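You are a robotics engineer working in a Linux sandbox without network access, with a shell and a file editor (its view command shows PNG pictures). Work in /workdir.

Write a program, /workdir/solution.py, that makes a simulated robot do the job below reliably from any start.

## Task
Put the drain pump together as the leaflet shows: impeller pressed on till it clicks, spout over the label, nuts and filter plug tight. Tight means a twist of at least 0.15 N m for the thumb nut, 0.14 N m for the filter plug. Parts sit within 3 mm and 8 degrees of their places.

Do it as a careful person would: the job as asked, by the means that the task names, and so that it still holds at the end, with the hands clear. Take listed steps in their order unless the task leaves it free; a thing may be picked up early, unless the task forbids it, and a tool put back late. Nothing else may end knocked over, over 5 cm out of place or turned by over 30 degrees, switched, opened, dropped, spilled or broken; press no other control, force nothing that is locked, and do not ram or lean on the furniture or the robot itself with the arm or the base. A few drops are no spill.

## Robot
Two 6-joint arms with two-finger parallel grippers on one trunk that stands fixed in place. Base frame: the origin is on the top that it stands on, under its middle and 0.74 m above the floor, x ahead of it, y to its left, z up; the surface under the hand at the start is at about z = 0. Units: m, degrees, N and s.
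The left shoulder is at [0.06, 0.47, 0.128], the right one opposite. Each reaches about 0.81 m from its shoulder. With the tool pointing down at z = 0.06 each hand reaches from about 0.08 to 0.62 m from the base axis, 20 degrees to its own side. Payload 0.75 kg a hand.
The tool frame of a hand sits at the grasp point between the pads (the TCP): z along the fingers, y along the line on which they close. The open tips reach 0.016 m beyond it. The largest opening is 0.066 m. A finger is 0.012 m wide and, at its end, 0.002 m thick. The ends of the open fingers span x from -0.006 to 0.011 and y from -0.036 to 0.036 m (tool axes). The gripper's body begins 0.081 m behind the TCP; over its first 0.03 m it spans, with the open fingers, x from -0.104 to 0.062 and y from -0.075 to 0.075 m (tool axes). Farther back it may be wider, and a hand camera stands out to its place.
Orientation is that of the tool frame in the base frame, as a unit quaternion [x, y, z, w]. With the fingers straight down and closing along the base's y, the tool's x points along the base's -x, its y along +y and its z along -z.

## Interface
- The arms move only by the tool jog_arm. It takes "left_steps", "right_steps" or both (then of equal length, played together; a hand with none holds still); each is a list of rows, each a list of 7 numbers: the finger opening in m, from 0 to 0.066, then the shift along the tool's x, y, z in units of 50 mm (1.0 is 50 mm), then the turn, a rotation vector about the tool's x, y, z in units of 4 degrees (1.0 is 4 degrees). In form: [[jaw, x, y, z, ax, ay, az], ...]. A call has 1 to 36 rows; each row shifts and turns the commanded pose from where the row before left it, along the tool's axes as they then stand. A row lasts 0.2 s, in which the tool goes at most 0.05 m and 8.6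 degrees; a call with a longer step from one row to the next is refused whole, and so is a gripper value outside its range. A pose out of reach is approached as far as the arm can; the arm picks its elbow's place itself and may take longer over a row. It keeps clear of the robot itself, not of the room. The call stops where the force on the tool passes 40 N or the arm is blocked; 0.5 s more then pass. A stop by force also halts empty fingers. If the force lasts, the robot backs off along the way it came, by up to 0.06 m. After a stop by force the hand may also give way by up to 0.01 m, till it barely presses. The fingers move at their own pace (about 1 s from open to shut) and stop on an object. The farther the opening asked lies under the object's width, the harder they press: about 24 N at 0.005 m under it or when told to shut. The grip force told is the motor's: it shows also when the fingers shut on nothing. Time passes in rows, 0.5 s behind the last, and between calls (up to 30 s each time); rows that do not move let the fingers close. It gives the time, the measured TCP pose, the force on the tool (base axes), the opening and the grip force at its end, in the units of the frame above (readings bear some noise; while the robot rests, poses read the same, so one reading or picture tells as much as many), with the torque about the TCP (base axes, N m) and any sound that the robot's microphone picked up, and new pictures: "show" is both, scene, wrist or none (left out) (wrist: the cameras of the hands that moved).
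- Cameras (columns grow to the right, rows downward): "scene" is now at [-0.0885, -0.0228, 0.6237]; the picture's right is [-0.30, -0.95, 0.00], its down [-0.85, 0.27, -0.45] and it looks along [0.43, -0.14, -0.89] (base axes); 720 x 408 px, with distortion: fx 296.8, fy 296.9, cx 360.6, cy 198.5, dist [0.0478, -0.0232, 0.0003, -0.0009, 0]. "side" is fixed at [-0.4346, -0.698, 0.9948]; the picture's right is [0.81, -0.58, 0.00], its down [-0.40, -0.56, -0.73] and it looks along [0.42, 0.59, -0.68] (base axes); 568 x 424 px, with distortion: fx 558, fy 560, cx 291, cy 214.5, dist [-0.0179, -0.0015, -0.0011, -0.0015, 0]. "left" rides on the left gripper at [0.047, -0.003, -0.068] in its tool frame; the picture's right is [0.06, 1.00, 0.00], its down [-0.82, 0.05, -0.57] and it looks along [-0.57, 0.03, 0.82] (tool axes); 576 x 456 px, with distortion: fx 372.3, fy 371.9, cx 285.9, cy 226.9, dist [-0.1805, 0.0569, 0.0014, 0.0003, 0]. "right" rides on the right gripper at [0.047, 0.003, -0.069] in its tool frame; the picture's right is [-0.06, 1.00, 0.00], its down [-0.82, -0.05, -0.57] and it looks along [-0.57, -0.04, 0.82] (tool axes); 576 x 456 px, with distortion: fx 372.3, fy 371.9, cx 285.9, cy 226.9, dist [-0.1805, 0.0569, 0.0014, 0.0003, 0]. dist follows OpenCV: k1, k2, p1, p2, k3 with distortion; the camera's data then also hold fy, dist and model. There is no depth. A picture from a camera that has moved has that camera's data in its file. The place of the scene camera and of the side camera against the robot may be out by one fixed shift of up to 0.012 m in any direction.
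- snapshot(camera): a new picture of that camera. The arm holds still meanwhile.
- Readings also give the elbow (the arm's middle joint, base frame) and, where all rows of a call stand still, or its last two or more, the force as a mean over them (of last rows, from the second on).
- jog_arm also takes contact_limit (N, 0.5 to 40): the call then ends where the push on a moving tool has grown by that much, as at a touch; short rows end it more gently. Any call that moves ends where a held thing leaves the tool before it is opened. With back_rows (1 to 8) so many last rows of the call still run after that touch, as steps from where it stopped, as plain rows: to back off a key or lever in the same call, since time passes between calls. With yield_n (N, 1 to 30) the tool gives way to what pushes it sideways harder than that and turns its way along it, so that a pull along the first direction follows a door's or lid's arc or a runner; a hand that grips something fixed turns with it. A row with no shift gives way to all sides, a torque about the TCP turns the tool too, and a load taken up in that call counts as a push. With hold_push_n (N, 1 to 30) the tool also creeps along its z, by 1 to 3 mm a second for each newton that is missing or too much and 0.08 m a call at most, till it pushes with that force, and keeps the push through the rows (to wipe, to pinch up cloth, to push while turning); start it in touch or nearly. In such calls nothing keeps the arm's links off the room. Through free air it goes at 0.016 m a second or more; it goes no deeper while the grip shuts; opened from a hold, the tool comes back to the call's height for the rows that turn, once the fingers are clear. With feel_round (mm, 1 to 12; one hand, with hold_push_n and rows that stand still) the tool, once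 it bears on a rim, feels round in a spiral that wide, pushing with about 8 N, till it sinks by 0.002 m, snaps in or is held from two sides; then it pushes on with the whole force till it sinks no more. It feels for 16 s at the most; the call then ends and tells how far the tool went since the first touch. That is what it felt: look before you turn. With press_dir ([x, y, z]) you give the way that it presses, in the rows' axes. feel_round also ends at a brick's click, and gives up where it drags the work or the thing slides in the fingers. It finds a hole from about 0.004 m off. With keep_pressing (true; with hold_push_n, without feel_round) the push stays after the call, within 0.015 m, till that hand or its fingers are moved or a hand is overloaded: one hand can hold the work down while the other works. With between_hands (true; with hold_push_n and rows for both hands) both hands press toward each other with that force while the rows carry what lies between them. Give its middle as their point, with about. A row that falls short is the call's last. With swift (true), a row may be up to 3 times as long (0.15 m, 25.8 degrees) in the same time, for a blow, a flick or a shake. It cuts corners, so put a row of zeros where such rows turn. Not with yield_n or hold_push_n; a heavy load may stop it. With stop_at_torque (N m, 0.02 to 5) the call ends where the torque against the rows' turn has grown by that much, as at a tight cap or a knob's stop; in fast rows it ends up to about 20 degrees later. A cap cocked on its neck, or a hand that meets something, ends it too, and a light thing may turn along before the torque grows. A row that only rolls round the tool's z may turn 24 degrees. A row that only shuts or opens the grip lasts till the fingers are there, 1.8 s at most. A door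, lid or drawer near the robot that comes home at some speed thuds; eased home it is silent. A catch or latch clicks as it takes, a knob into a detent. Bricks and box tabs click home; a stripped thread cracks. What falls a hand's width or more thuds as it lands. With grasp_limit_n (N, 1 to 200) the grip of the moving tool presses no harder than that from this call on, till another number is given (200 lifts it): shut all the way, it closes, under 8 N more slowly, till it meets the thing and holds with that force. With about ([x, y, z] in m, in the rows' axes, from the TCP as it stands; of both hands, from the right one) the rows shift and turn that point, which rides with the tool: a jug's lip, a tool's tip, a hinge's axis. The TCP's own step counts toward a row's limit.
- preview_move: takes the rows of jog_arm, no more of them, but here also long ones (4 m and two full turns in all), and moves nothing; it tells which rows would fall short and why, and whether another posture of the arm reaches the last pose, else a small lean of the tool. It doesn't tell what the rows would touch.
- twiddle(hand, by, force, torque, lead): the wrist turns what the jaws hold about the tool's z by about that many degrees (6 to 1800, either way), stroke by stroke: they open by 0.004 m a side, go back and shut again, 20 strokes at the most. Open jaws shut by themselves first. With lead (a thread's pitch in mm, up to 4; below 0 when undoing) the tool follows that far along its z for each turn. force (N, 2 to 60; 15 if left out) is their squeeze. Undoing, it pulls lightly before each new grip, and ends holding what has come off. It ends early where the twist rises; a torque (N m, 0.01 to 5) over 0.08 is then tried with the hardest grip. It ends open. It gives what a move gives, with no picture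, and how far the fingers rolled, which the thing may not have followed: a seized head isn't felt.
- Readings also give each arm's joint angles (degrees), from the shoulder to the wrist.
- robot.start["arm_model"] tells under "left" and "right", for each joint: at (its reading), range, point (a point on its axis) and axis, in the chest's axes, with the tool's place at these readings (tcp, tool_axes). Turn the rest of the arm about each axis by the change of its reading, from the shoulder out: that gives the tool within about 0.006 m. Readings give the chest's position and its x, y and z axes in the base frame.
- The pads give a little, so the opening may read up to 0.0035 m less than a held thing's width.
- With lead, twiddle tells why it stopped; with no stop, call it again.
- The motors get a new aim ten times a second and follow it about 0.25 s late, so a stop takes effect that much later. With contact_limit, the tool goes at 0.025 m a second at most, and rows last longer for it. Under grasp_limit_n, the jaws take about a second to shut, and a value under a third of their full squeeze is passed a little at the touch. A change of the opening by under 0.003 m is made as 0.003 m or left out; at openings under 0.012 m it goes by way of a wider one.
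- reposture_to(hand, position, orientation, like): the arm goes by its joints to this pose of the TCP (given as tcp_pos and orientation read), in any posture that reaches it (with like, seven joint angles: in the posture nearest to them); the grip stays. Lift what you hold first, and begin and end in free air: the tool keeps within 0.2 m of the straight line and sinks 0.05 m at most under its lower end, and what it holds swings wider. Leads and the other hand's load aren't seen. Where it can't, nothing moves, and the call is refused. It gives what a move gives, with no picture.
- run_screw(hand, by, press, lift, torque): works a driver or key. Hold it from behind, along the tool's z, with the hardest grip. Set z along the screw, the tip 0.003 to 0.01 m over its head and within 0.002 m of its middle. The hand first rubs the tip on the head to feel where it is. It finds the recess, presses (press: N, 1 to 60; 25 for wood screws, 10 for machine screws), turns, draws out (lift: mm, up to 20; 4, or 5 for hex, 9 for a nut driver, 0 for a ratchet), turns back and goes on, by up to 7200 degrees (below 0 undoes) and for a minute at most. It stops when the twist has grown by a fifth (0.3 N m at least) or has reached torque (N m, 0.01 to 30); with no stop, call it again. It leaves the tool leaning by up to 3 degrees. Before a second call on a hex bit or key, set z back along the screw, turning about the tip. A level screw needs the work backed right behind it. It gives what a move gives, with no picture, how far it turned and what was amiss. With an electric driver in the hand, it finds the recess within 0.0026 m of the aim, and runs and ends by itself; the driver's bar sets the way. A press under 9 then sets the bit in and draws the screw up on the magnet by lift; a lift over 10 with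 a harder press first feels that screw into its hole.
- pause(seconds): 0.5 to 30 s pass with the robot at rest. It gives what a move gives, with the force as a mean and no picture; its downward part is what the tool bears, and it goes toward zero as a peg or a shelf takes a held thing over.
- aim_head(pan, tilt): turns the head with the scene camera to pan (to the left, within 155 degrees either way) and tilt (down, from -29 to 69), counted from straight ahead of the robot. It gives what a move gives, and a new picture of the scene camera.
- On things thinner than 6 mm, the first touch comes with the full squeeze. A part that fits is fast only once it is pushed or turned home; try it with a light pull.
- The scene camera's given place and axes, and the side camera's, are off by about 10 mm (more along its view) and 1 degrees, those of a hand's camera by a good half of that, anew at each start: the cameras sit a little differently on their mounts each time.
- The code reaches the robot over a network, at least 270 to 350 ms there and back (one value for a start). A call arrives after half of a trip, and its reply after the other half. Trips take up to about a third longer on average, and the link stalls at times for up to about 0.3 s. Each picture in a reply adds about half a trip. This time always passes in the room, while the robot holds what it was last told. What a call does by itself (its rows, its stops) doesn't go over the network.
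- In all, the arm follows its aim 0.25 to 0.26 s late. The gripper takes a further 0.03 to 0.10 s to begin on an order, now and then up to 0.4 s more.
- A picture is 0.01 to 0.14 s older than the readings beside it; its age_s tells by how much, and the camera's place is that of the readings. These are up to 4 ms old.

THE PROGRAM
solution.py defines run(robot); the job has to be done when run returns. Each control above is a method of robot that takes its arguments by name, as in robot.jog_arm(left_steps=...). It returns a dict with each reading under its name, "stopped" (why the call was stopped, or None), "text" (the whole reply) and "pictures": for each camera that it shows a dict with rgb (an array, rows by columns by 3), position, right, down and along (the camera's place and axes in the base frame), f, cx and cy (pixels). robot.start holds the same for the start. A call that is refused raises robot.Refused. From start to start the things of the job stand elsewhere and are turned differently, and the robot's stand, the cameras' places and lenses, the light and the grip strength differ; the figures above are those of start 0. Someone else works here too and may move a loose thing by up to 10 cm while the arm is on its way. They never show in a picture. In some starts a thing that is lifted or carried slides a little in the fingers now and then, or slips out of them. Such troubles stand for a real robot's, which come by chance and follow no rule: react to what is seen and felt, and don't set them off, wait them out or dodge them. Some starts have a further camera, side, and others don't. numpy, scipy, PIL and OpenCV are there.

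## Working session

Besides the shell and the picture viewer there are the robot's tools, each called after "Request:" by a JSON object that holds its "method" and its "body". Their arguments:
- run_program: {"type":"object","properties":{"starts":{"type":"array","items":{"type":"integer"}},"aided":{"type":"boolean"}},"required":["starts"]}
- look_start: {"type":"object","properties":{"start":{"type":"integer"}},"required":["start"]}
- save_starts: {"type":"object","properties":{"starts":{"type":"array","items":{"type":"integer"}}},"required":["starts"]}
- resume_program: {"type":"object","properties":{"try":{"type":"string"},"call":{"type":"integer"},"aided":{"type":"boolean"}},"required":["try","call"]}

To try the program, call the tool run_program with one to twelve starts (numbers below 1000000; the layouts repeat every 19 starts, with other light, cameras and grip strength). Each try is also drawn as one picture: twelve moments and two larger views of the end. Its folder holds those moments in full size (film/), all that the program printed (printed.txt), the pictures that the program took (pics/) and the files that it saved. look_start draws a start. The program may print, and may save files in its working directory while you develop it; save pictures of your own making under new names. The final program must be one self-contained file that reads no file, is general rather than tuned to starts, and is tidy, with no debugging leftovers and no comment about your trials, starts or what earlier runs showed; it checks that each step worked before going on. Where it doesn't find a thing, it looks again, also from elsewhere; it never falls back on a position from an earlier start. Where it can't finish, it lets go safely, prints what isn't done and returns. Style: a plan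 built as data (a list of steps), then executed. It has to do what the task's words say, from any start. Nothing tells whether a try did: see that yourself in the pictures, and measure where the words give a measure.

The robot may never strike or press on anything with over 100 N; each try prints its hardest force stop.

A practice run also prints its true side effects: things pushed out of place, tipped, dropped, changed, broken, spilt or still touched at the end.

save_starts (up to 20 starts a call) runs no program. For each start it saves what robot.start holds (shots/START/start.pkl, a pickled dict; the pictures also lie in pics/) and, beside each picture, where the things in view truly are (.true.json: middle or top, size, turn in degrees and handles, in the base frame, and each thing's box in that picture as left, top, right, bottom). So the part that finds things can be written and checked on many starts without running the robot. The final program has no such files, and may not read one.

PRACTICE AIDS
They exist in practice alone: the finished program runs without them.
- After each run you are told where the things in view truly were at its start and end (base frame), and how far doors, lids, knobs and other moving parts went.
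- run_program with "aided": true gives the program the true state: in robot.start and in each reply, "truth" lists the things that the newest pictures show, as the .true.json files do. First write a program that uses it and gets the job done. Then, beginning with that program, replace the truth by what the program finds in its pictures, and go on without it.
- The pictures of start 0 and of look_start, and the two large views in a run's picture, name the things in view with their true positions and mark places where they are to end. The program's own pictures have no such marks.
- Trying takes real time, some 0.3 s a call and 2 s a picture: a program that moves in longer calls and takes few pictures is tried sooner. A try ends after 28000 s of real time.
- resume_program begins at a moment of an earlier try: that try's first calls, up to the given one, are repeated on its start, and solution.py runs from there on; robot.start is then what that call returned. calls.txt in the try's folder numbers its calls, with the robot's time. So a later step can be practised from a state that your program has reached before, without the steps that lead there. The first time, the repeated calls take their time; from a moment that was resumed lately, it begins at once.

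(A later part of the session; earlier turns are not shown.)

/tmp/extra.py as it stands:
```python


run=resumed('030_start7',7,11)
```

```bash
cd /workdir; ls; ls runs 2>/dev/null | tail -5; wc -l src/*
```

```text
an1.py
bak
build.py
dev
kin.py
mont.py
ov.py
pics
rows.npy
runs
shots
solution.py
src
start0
042_start3
042_start44
042_start45
042_start5
042_start7
    94 src/10_geometry.py
   441 src/20_vision.py
   137 src/30_things.py
    55 src/40_filter.py
   169 src/50_arm.py
   162 src/60_hand.py
   298 src/70_bench.py
   709 src/80_job.py
  2065 total
```

```bash
cd /workdir; cat dev/lg.sh; cat build.py; cat dev/e14.py
```

```text
#!/bin/bash
# lg.sh RUN PATTERN [starts] : short log lines
for d in /workdir/runs/$1_start${3:-*}; do echo "== ${d##*start}"; grep -E "$2" $d/log.txt | cut -c1-${W:-150} | head -${N:-14}; done
"""build.py [dev [extra.py ...]] -> solution.py"""
import glob,sys,re
dev=len(sys.argv)>1
text=''.join(open(f).read() for f in sorted(glob.glob('/workdir/src/*.py')))
if dev:
    text+='\n'+open('/workdir/dev/hooks.py').read()+''.join(open(f).read() for f in sys.argv[2:])+'\nrun=recorded(run)\n'
else:
    text=''.join(l for l in text.splitlines(True) if not l.rstrip().endswith('# dev'))
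compile(text,'solution.py','exec')
open('/workdir/solution.py','w').write(text);print(len(text.splitlines()),'lines')

def tr(job,name):
    key={'seal':'shaft seal','gasket':'gasket ring','housing':'pump housing'}.get(name,name.replace('left ','thumb ').replace('right ','thumb '))
    return [((1000*np.array(t['centre'])).round().tolist(),t['tilt']) for t in job.link.reply.get('truth',[]) if t['name']==key]
def drop(job,f,rng):
    job.pick(f);h=job.hand
    goal=job.lifted(job.over(f,f.rim));way=job.way_to(goal);p=way[int(rng.uniform(0.3,0.85)*len(way))]
    for _ in range(20):
        q=frame(p[:3,3],rotation(UP*rng.uniform(-1,1))@DOWN[:3,:3]@rotation((0,rng.uniform(-40,40)*DEG,0)))
        q=job.lifted(shifted(q,max(rng.uniform(70,125)-q[2,3],0)*UP))
        if job.within_reach(q): break
    job.travel(q);h.let_go();h.grip(66);job.link.call('pause',seconds=2);job.link.call('snapshot',camera='scene')
    note('DROP',f.name,'from',q[:3,3],tr(job,f.name))
def exp(robot):
    job=Job(robot,FITTINGS);job.survey();rng=np.random.default_rng(int(robot.start['left_tcp_pos'][0]*1e4)+SEED)
    for f in CHOICE(rng):
        if not attempt(job,'drop',drop,f,rng): break
        t0=time.time();job.recover()
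        ok=attempt(job,'pick',Job.pick,f)
        job.link.call('snapshot',camera=job.hand.side)
        note('RESULT',f.name,ok,tr(job,f.name),'%.0f s'%(time.time()-t0))
        if not ok: break
        attempt(job,'put',Job.recover)
run=exp
SEED=1
def CHOICE(rng): return [[ROTOR_IN,ROTOR_IN,PLATE_ON,SEAL_ON,IMPELLER_ON,GASKET_ON][rng.integers(6)],[PLUG_IN,LEFT_NUT,RIGHT_NUT,HOUSING_ON][rng.integers(4)]]
```

```bash
cd /workdir; cat src/10_geometry.py src/20_vision.py
```

```text
from contextlib import suppress
from copy import copy, deepcopy
from dataclasses import dataclass
from functools import cache
from itertools import product

import cv2
import numpy as np
from scipy.spatial.transform import Rotation

DEG = np.pi / 180
UP = np.array([0.0, 0.0, 1.0])


# ---------------------------------------------------------------- poses

def rotation(vector):
    x, y, z = vector
    angle = np.sqrt(x * x + y * y + z * z)
    k = np.array([[0, -z, y], [z, 0, -x], [-y, x, 0]])
    if angle < 1e-9:
        return np.eye(3) + k
    return np.eye(3) + np.sin(angle) / angle * k + (1 - np.cos(angle)) / angle ** 2 * k @ k


def rotvec(matrix):
    return Rotation.from_matrix(matrix).as_rotvec()


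def frame(position=(0, 0, 0), axes=None):
    pose = np.eye(4)
    pose[:3, 3] = position
    if axes is not None:
        pose[:3, :3] = axes
    return pose


def upright(position, yaw=0.0):
    return frame(position, rotation(UP * yaw))


def step(six):
    """The pose of a shift (first three numbers) and a rotation vector (last three)."""
    return frame(six[:3], rotation(six[3:]))


def unstep(pose):
    return np.r_[pose[:3, 3], rotvec(pose[:3, :3])]


def inverse(pose):
    return frame(-pose[:3, :3].T @ pose[:3, 3], pose[:3, :3].T)


def carry(pose, points):
    return np.asarray(points, float) @ pose[:3, :3].T + pose[:3, 3]


def shifted(pose, by):
    return frame(pose[:3, 3] + by, pose[:3, :3])


def yaw_of(pose):
    return np.arctan2(pose[1, 0], pose[0, 0])


def tilt_of(pose):
    return np.arccos(np.clip(pose[2, 2], -1, 1))


def wrap(angle, period=2 * np.pi):
    return (angle + period / 2) % period - period / 2


def unit(vectors):
    return vectors / (np.linalg.norm(vectors, axis=-1, keepdims=True) + 1e-12)


def spread(x, y, z, tilt, yaw):
    """The covariance of a pose from standard deviations in mm and degrees."""
    return np.diag(np.square([x, y, z, tilt * DEG, tilt * DEG, yaw * DEG]))


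def line(start, goal, stride, turn=6 * DEG):
    """Poses along the straight way to the goal."""
    way = unstep(inverse(start) @ goal)
    count = int(max(np.linalg.norm(way[:3]) / stride, np.linalg.norm(way[3:]) / turn)) + 1
    return [start @ step(way * k / count) for k in range(1, count + 1)]


def jacobian(function, x, delta):
    base = function(x)
    return base, np.stack([(function(x + d) - base) / d.sum() for d in np.diag(delta)], axis=1)


# ---------------------------------------------------------------- shapes

# A cue tells how a surface differs from what lies beside it, as weights on the logarithms
# of red, green, blue and the least of the three.
CUES = {
    "any": (0, 0, 0, 0),
    "dark": (-0.33, -0.33, -0.33, 0),
    "light": (0.33, 0.33, 0.33, 0),
    "white": (0, 0, 0, 1.2),
    "grey": (-0.8, 0, 0.8, 0),
    "red": (0.7, -0.7, 0, 0),
    "orange": (1.2, -1.2, 0, 0),
    "yellow": (0.3, 0.5, -0.8, 0),
    "teal": (-1.0, 1.0, 0, 0),
    "blue": (-0.6, 0, 0.6, 0),
    "pale blue": (-1.2, 0, 1.2, 0),
}


def spokes(radius):
    angles = np.linspace(0, 2 * np.pi, int(16 + 1.6 * radius), endpoint=False)
    return np.c_[np.cos(angles), np.sin(angles), 0 * angles]


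class Tube:
    """An upright cylinder, with a bore if `bore` is given; `face` is the cue of its end against its side."""

    def __init__(self, radius, low, high, cue, at=(0, 0), bore=0.0, weight=1.0, face="any"):
        self.radius, self.low, self.high, self.bore = radius, low, high, bore
        self.cue, self.face, self.at, self.weight = cue, face, np.array([*at, 0.0]), weight

    def holds(self, points, margin):
        r = np.hypot(points[..., 0] - self.at[0], points[..., 1] - self.at[1])
        z = points[..., 2]
        inside = (r < self.radius + margin) & (z > self.low - margin) & (z < self.high + margin)
        return inside & (r > self.bore - margin) if self.bore else inside

    def edges(self, eye):
        """Yields points, tangents, outward directions and the cue of each visible run of edge."""
        for radius, outward in ((self.radius, 1), (self.bore, -1))[:2 if self.bore else 1]:
            radial = spokes(radius)
            for z, cap in ((self.high, 1), (self.low, -1)):
                points = self.at + radius * radial + z * UP
                wall_seen = outward * ((eye - points) * radial).sum(1) > 0
                cap_seen = cap * (eye[2] - z) > 0
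                tangents = np.cross(UP, radial)
                normals = outward * radial + cap * UP
                if outward < 0 and radius < 15 and cap_seen:
                    yield points, tangents, radial, "dark"
                    continue
                outline = wall_seen != cap_seen
                yield points[outline], tangents[outline], normals[outline], self.cue
                crease = wall_seen & cap_seen
                yield points[crease], tangents[crease], outward * radial[crease], self.face
        toward = (eye - self.at) * (1, 1, 0)
        cos = self.radius / max(np.linalg.norm(toward), 1e-6)
        count = int((self.high - self.low) / 3)
        if cos < 1 and count > 1:
            heights = np.linspace(self.low, self.high, count + 2)[1:-1, None] * UP
            for side in (1, -1):
                normal = rotation(UP * side * np.arccos(cos)) @ unit(toward)
                yield (self.at + self.radius * normal + heights, np.tile(UP, (count, 1)),
                       np.tile(normal, (count, 1)), self.cue)


class Block:
    """A box between two corners."""

    def __init__(self, low, high, cue, pitch=4.0, weight=1.0):
        self.low, self.high = np.array(low, float), np.array(high, float)
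        self.cue, self.pitch, self.weight = cue, pitch, weight

    def holds(self, points, margin):
        return ((points > self.low - margin) & (points < self.high + margin)).all(-1)

    def edges(self, eye):
        axes, ends = np.eye(3), {-1: self.low, 1: self.high}
        for along, a, b in ((0, 1, 2), (1, 2, 0), (2, 0, 1)):
            count = int((self.high[along] - self.low[along]) / self.pitch)
            for side_a, side_b in ((1, 1), (1, -1), (-1, 1), (-1, -1)):
                seen = (int(side_a * (eye[a] - ends[side_a][a]) > 0)
                        + int(side_b * (eye[b] - ends[side_b][b]) > 0))
                if not seen or count < 2:
                    continue
                points = np.empty((count, 3))
                points[:, along] = np.linspace(self.low[along], self.high[along], count + 2)[1:-1]
                points[:, a], points[:, b] = ends[side_a][a], ends[side_b][b]
                yield (points, np.tile(axes[along], (count, 1)),
                       np.tile(side_a * axes[a] + side_b * axes[b], (count, 1)),
                       self.cue if seen == 1 else "any")


class Spot:
    """A round patch or opening in a level face."""

    def __init__(self, radius, height, at=(0, 0), cue="dark", weight=1.0):
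        self.radius, self.centre, self.cue, self.weight = radius, np.array([*at, height]), cue, weight

    def holds(self, points, margin):
        return np.zeros(points.shape[:-1], bool)

    def edges(self, eye):
        if eye[2] > self.centre[2]:
            radial = spokes(self.radius)
            yield self.centre + self.radius * radial, np.cross(UP, radial), radial, self.cue


class Placed:
    """A solid at another pose."""

    def __init__(self, solid, pose):
        self.solid, self.pose, self.cue, self.weight = solid, pose, solid.cue, solid.weight

    def holds(self, points, margin):
        return self.solid.holds(carry(inverse(self.pose), points), margin)

    def edges(self, eye):
        turn = self.pose[:3, :3].T
        for points, tangents, normals, cue in self.solid.edges(carry(inverse(self.pose), eye)):
            yield carry(self.pose, points), tangents @ turn, normals @ turn, cue


@cache
def skin(*solids):
    """Points all over the edges of solids."""
    eyes = 999 * np.r_[np.eye(3), -np.eye(3)] + 9
    points = np.concatenate([run[0] for solid in solids for eye in eyes for run in solid.edges(eye)])
    return points[np.unique(np.round(points / 4), axis=0, return_index=True)[1]]


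class Outline:
    """Edge samples of a thing, in its own frame."""

    def __init__(self, points, tangents, normals, cues, weights):
        self.points, self.tangents, self.normals = points, tangents, normals
        self.cues, self.weights = cues, weights

    def part(self, keep):
        return Outline(self.points[keep], self.tangents[keep], self.normals[keep],
                       self.cues[keep], self.weights[keep])


RAY_STEPS = np.r_[np.arange(0.8, 12, 1.0), np.arange(12, 110, 2.5)]


def crosses(solids, starts, directions, margin):
    points = starts[:, None] + RAY_STEPS[None, :, None] * directions[:, None]
    hit = np.zeros(len(starts), bool)
    for solid in solids:
        hit |= solid.holds(points, margin).any(1)
    return hit


def outline_of(solids, eye, screens=()):
    """The edges that `eye` sees; `screens` are other things, as (solids, pose in this frame)."""
    runs = []
    for solid in solids:
        alike = [other for other in solids if other.cue == solid.cue and other is not solid]
        for points, tangents, normals, cue in solid.edges(eye) if solid.weight else ():
            cues = np.tile(np.array(CUES[cue], float), (len(points), 1))
            if cue == solid.cue and alike:
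                beside = points + 0.7 * normals
                cues[crosses(alike, beside, unit(beside - eye), 0.3)] = 0
            runs.append((points, tangents, normals, cues, np.full(len(points), solid.weight)))
    edges = Outline(*(np.concatenate(column) for column in zip(*runs)))
    toward = unit(eye - edges.points)
    hidden = crosses(solids, edges.points, toward, -0.25)
    for others, pose in screens:
        back = inverse(pose)
        hidden |= crosses(others, carry(back, edges.points), toward @ back[:3, :3].T, 0.8)
    return edges.part(~hidden)


# ---------------------------------------------------------------- pictures

class Picture:
    def __init__(self, data):
        rgb = data["rgb"].astype(np.float32)
        self.height, self.width = rgb.shape[:2]
        self.root = cv2.GaussianBlur(16 * np.sqrt(rgb + 4), (0, 0), 0.6)
        self.log = cv2.GaussianBlur(np.log(np.dstack([rgb, rgb.min(2)]) + 12), (0, 0), 0.8)
        self.hidden = np.zeros((self.height, self.width), np.float32)
        self.focal = np.array([data["f"], data.get("fy", data["f"])])
        self.centre = np.array([data["cx"], data["cy"]])
        self.distortion = np.array(data.get("dist", np.zeros(5)), float)
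        axes = np.array([data["right"], data["down"], data["along"]]).T
        self.camera = frame(1000 * np.array(data["position"]), Rotation.from_matrix(axes).as_matrix())

    def pixels(self, points):
        """Where points of the camera's frame show."""
        depth = np.maximum(points[..., 2], 1.0)
        x, y = points[..., 0] / depth, points[..., 1] / depth
        r2 = np.minimum(x * x + y * y, 2.0)
        k1, k2, p1, p2, k3 = self.distortion
        gain = 1 + r2 * (k1 + r2 * (k2 + r2 * k3))
        return np.stack([x * gain + 2 * p1 * x * y + p2 * (r2 + 2 * x * x),
                         y * gain + p1 * (r2 + 2 * y * y) + 2 * p2 * x * y], -1) * self.focal + self.centre

    @staticmethod
    def sample(image, pixels):
        pixels = np.clip(pixels, -9, 9999).astype(np.float32)
        return cv2.remap(image, pixels[..., 0], pixels[..., 1], cv2.INTER_LINEAR,
                         borderMode=cv2.BORDER_REPLICATE)

    def shows(self, pixels):
        inside = ((pixels > 3) & (pixels < (self.width - 4, self.height - 4))).all(-1)
        return inside & (self.sample(self.hidden, pixels.reshape(-1, *pixels.shape[-2:])) < 0.5).reshape(inside.shape)

    def place(self, edges, poses):
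        """Pixels and outward pixel normals of the edges, for a stack of poses in the camera's frame."""
        turn = poses[:, :3, :3].transpose(0, 2, 1)
        points = edges.points @ turn + poses[:, None, :3, 3]
        tangents, normals = edges.tangents @ turn, edges.normals @ turn
        plane = np.cross(points, tangents)
        outward = np.sign((plane * normals).sum(-1, keepdims=True))
        return self.pixels(points), unit(plane[..., :2]) * outward

    @staticmethod
    def contrast(drop, cues):
        """How well a drop in log colour across an edge suits its cue, from -0.5 to 1."""
        signed = np.clip((drop * cues).sum(-1) / 0.3, -0.5, 1)
        plain = np.minimum(np.abs(drop).max(-1) / 0.3, 1) * 0.7
        return np.where(cues.any(-1), signed, plain)

    def scores(self, edges, poses, gap):
        pixels, normals = self.place(edges, poses)
        drop = self.sample(self.log, pixels - gap * normals) - self.sample(self.log, pixels + gap * normals)
        value = np.where(self.shows(pixels), self.contrast(drop, edges.cues), 0.15)
        return value @ edges.weights / edges.weights.sum()

    def patches(self, shape, points):
        """How much it looks as if something of a shape's colour and size lay at each of these points."""
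        points = carry(inverse(self.camera), points)
        pixels, radii = self.pixels(points), shape.girth * self.focal[0] / np.maximum(points[:, 2], 60)
        tint = cv2.GaussianBlur(self.log @ np.float32(CUES[shape.tint]), (0, 0), 0.15 * np.median(radii))
        rings = [pixels[:, None] + size * radii[:, None, None] * spokes(0)[:, :2] for size in (0.4, 0.85, 1.5)]
        inner, outer, around = (np.where(self.shows(ring), self.sample(tint, ring), np.median(tint)) for ring in rings)
        inside = np.sort(np.c_[inner, outer])[:, 12:].mean(1)
        return (inside - np.sort(around)[:, 6:].mean(1)) * self.shows(pixels[None])[0]

    def nearest_edges(self, edges, pose, reach):
        """For each sample the best edge across it: pixels, normals, offsets, strengths and what shows."""
        pixels, normals = (a[0] for a in self.place(edges, pose[None]))
        offsets = np.arange(-reach - 2, reach + 2.1, 0.5)
        line = pixels[:, None] + offsets[None, :, None] * normals[:, None]
        aside = (normals[:, ::-1] * (1.2, -1.2))[:, None]
        root, log = (sum(self.sample(image, line + k * aside) for k in (-1, 0, 1)) / 3
                     for image in (self.root, self.log))
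        slope = np.linalg.norm(root[:, 2:] - root[:, :-2], axis=2)
        before, here, after = slope[:, 1:-3], slope[:, 2:-2], slope[:, 3:-1]
        offsets = offsets[3:-3]
        strength = self.contrast(log[:, :-6] - log[:, 6:], edges.cues[:, None])
        strength = np.where((here >= after) & (here > before) & (here > 3), strength, 0)
        merit = strength * np.minimum(here, 40) ** 0.4 * np.exp(-(offsets / reach) ** 2)
        best = np.arange(len(pixels)), merit.argmax(1)
        a, b, c = before[best], here[best], after[best]
        fine = 0.25 * np.clip((a - c) / np.minimum(a - 2 * b + c, -1e-6), -1, 1)
        shows = self.shows(pixels)
        return pixels, normals, offsets[best[1]] + fine, np.maximum(strength[best], 0) * shows, shows


class Match:
    """A thing's pose in the camera's frame, what the edges tell of it, and how well they fit."""

    def __init__(self, pose, information, quality, seen, score):
        self.pose, self.information = pose, information
        self.quality, self.seen, self.score = quality, seen, score


def refine(picture, edges, pose, prior, covariance, reaches=(5, 3, 2, 2)):
    """Pulls a pose onto the picture's edges."""
    stiffness = np.linalg.inv(covariance)
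    rough = max(1.0, 0.45 * picture.focal[0] / np.linalg.norm(pose[:3, 3]))    # in pixels: what the shapes leave out
    for reach in reaches:
        reach = max(reach, 2 * rough)
        pixels, normals, offsets, strength, shows = picture.nearest_edges(edges, pose, reach)
        goals = pixels + offsets[:, None] * normals

        def misfit(six):
            return ((picture.pixels(carry(pose @ step(six), edges.points)) - goals) * normals).sum(1)

        errors, slopes = jacobian(misfit, np.zeros(6), np.array([0.01] * 3 + [1e-4] * 3))
        away, six = unstep(inverse(prior) @ pose), np.zeros(6)
        for _ in range(4):
            left = errors + slopes @ six
            weights = edges.weights * np.minimum(2 * strength, 1) / (1 + (left / (0.3 * reach)) ** 2)
            information = slopes.T @ (slopes * weights[:, None])
            six = -np.linalg.solve(information + stiffness, slopes.T @ (weights * errors) + stiffness @ away)
        pose = pose @ step(six)
    met = edges.weights * np.minimum(2 * strength, 1) * np.exp(-((errors + slopes @ six) / rough) ** 2)
    importance = np.where(edges.cues.any(1), 1.0, 0.5)
    visible, whole = (edges.weights * importance) @ shows, edges.weights @ importance
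    quality = met @ importance / max(visible, 1e-6)
    away = unstep(inverse(prior) @ pose)
    score = (met @ importance + 0.2 * (whole - visible)) / whole - 0.002 * away @ stiffness @ away
    return Match(pose, information, quality, visible / whole, score)


def varied(pose, sixes):
    steps = np.tile(np.eye(4), (len(sixes), 1, 1))
    steps[:, :3, :3] = Rotation.from_rotvec(sixes[:, 3:]).as_matrix()
    steps[:, :3, 3] = sixes[:, :3]
    return pose @ steps


def locate(picture, outline, prior, covariance, gap=4.0):
    """Finds a thing near its prior pose; `outline` gives its edges for a pose in the camera's frame."""
    random = np.random.default_rng(1)
    edges = outline(prior)
    if len(edges.points) < 12:
        return Match(prior, np.zeros((6, 6)), 0.0, 0.0, 0.0)
    few = edges.part(random.permutation(len(edges.points))[:110])
    root = np.linalg.cholesky(covariance)
    trial = picture.place(few, varied(prior, np.r_[np.zeros((1, 6)), root.T]))[0]
    sway = np.sqrt(np.minimum(np.square(trial[1:] - trial[0]).sum(-1), 1e5).mean(1))

    def distinct(draws, merits, apart, most):
        """The best draws that lie so many pixels apart."""
        order = np.argsort(-merits)[:400]
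        pixels, kept = picture.place(few, varied(prior, draws[order] @ root.T))[0], []
        for k in range(len(order)):
            if len(kept) < most and (np.square(pixels[kept] - pixels[k]).sum(-1).mean(-1) > apart ** 2).all():
                kept.append(k)
        return draws[order[kept]]

    starts = [prior]
    if sway.max() > 1.0:
        count = int(np.clip(25 * np.square(sway).sum() / gap ** 2, 300, 9000))
        draws = random.normal(size=(count, 6)) * 1.2
        merits = picture.scores(few, varied(prior, draws @ root.T), gap) - 0.002 * np.square(draws).sum(1)
        draws = distinct(draws, merits, 0.7 * gap, 24)
        for width in (gap, 0.7 * gap, 0.5 * gap):
            stride = np.minimum(0.7, 0.7 * width / (sway + 1e-6))
            brood = draws[:, None] + random.normal(size=(len(draws), 50, 6)) * stride
            brood[:, 0] = draws
            merits = picture.scores(few, varied(prior, brood.reshape(-1, 6) @ root.T), max(width, 1.5))
            merits = merits.reshape(len(draws), -1) - 0.002 * np.square(brood).sum(2)
            draws = distinct(brood[np.arange(len(draws)), merits.argmax(1)], merits.max(1), 0.6 * width, len(draws) * 3 // 5 + 1)
        starts += list(varied(prior, draws @ root.T))
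    reaches = (gap + 1, max(0.75 * gap, 2), 2)
    best = max((refine(picture, edges, start, prior, covariance, reaches) for start in starts),
               key=lambda match: match.score)
    edges = outline(best.pose)
    if len(edges.points) < 12:
        return Match(prior, np.zeros((6, 6)), 0.0, 0.0, 0.0)
    return refine(picture, edges, best.pose, prior, covariance, (3, 2, 2))


def seen_as(solids, screens=()):
    """The outline function of a thing; `screens` are (solids, pose in the camera's frame)."""
    def outline(pose):
        back = inverse(pose)
        return outline_of(solids, back[:3, 3], [(others, back @ place) for others, place in screens])
    return outline


def sweep(picture, camera, shape, centre, reach, height, gap, count=4):
    """Tries a shape upright all over a level area; gives its best poses there, best first."""
    back, found = inverse(camera), []
    cell = max(2 * shape.radius, 40)
    ticks = np.arange(-np.ceil(reach / cell), np.ceil(reach / cell) + 1) * cell
    for x, y in ((x, y) for x in ticks for y in ticks if np.hypot(x, y) < reach + cell / 2):
        middle = np.array([centre[0] + x, centre[1] + y, 0.0])
        seen = carry(back, middle)
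        aside = np.abs(picture.pixels(seen) - picture.centre) - picture.focal * cell / max(seen[2], 1)
        if seen[2] < 60 or (aside > picture.centre).any():
            continue
        pitch = 1.3 * gap * np.linalg.norm(seen) / picture.focal[0]
        steps = np.arange(-cell / 2, cell / 2, pitch)
        spots = np.array([middle + (a, b, 0) for a in steps for b in steps])
        spots[:, 2] = height(spots)
        for yaw in np.arange(0, shape.period or 1e-6, min(1.4 * pitch / shape.radius, 20 * DEG)):
            poses = np.tile(upright((0, 0, 0), yaw), (len(spots), 1, 1))
            poses[:, :3, 3] = spots
            edges = outline_of(shape.solids, carry(inverse(upright(spots.mean(0), yaw)), camera[:3, 3]))
            telling = np.flatnonzero(edges.cues.any(1))
            edges = edges.part(telling[::len(telling) // 80 + 1])
            scores = picture.scores(edges, back @ poses, gap)
            found += [(scores[k], poses[k], edges, pitch) for k in np.argsort(-scores)[:2]]
    jitter, finer, best = np.random.default_rng(1).uniform(-1, 1, (200, 6)), [], []
    for _, pose, edges, pitch in sorted(found, key=lambda entry: -entry[0])[:80]:
        poses = varied(pose, jitter * pitch * (1, 1, 0, 0, 0, bool(shape.period) / shape.radius))
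        scores = picture.scores(edges, back @ poses, 0.7 * gap)
        finer.append((scores.max(), poses[scores.argmax()]))
    for _, pose in sorted(finer, key=lambda entry: -entry[0]):
        if len(best) < count and all(np.linalg.norm((pose - other)[:3, 3]) > 0.7 * shape.radius for other in best):
            best.append(pose)
    return best


def attitudes(shape):
    """Axes for all the ways in which a shape may lie."""
    count = 70 if shape.period else 130
    for k in range(count // 2 + 4 if shape.reversible else count):
        tilt, bearing = np.arccos(1 - 2 * k / (count - 1)), 2.39996 * k
        for spin in np.arange(0, shape.period or 1e-6, 26 * DEG):
            yield Rotation.from_euler("ZYZ", (bearing, tilt, spin)).as_matrix()


def tumble(views, shape, centre, play, floor):
    """Finds how a shape lies over a floor, within `play` of a centre. `views` are pictures, each with its
    outline function. Gives the mean score and the pose."""
    random, pivot = np.random.default_rng(1), frame(shape.middle())

    def best_near(pose, sixes, blur):
        poses, scores = varied(pose @ pivot, sixes) @ inverse(pivot), 0
        for picture, _ in views:
            back = inverse(picture.camera)
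            edges = outline_of(shape.solids, carry(inverse(pose), picture.camera[:3, 3]))
            edges = edges.part(slice(None, None, len(edges.points) // 100 + 1))
            scores = scores + picture.scores(edges, back @ poses, max(blur * picture.focal[0] / carry(back, centre)[2], 2))
        return scores.max(), poses[scores.argmax()]

    poses = [frame(centre, axes) @ inverse(pivot) for axes in attitudes(shape)]
    poses = [pose for pose in poses if carry(pose, skin(*shape.solids))[:, 2].min() > min(floor, centre[2] - shape.size()) - 2 * play]
    for shift, turn, blur, keep in ((play / 2, 3, 0.22, 70), (0.1 * shape.size(), 9, 0.15, 35),
                                    (0.06 * shape.size(), 6, 0.1, 20), (0.03 * shape.size(), 3, 0.06, 20)):
        sixes = random.normal(size=(100 * len(views), 6)) @ np.sqrt(spread(shift, shift, shift, turn, turn * bool(shape.period)))
        sixes[0] = 0
        ranked = sorted((best_near(pose, sixes, blur * shape.size()) for pose in poses), key=lambda entry: -entry[0])
        poses = [pose for _, pose in ranked[:keep]]
    starts = []
    for pose in poses:
        if len(starts) < 4 and all(np.abs((pose - other)[:3, 0 if shape.period else 2:3]).max() > 0.45 for other in starts):
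            starts.append(pose)
    return max((fit_all(views, shape, pose) for pose in starts), key=lambda entry: entry[0])


def fit_all(views, shape, pose):
    """Pulls a pose onto the edges of several pictures, round by round."""
    lever = np.eye(6)
    lever[:3, 3:] = np.cross(np.eye(3), shape.middle())
    for across, tilt in ((1 + 0.08 * shape.size(), 6), (1.5, 3)):
        covariance, scores = lever @ spread(across, across, across, tilt, tilt if shape.period else 0.1) @ lever.T, []
        for picture, outline in views:
            match = locate(picture, outline, inverse(picture.camera) @ pose, covariance, 3)
            covariance = np.linalg.inv(np.linalg.inv(covariance) + match.information) + spread(0.8, 0.8, 0.8, 1, 0.1)
            pose = picture.camera @ match.pose
            scores.append(match.score)
    return np.mean(scores), pose
```

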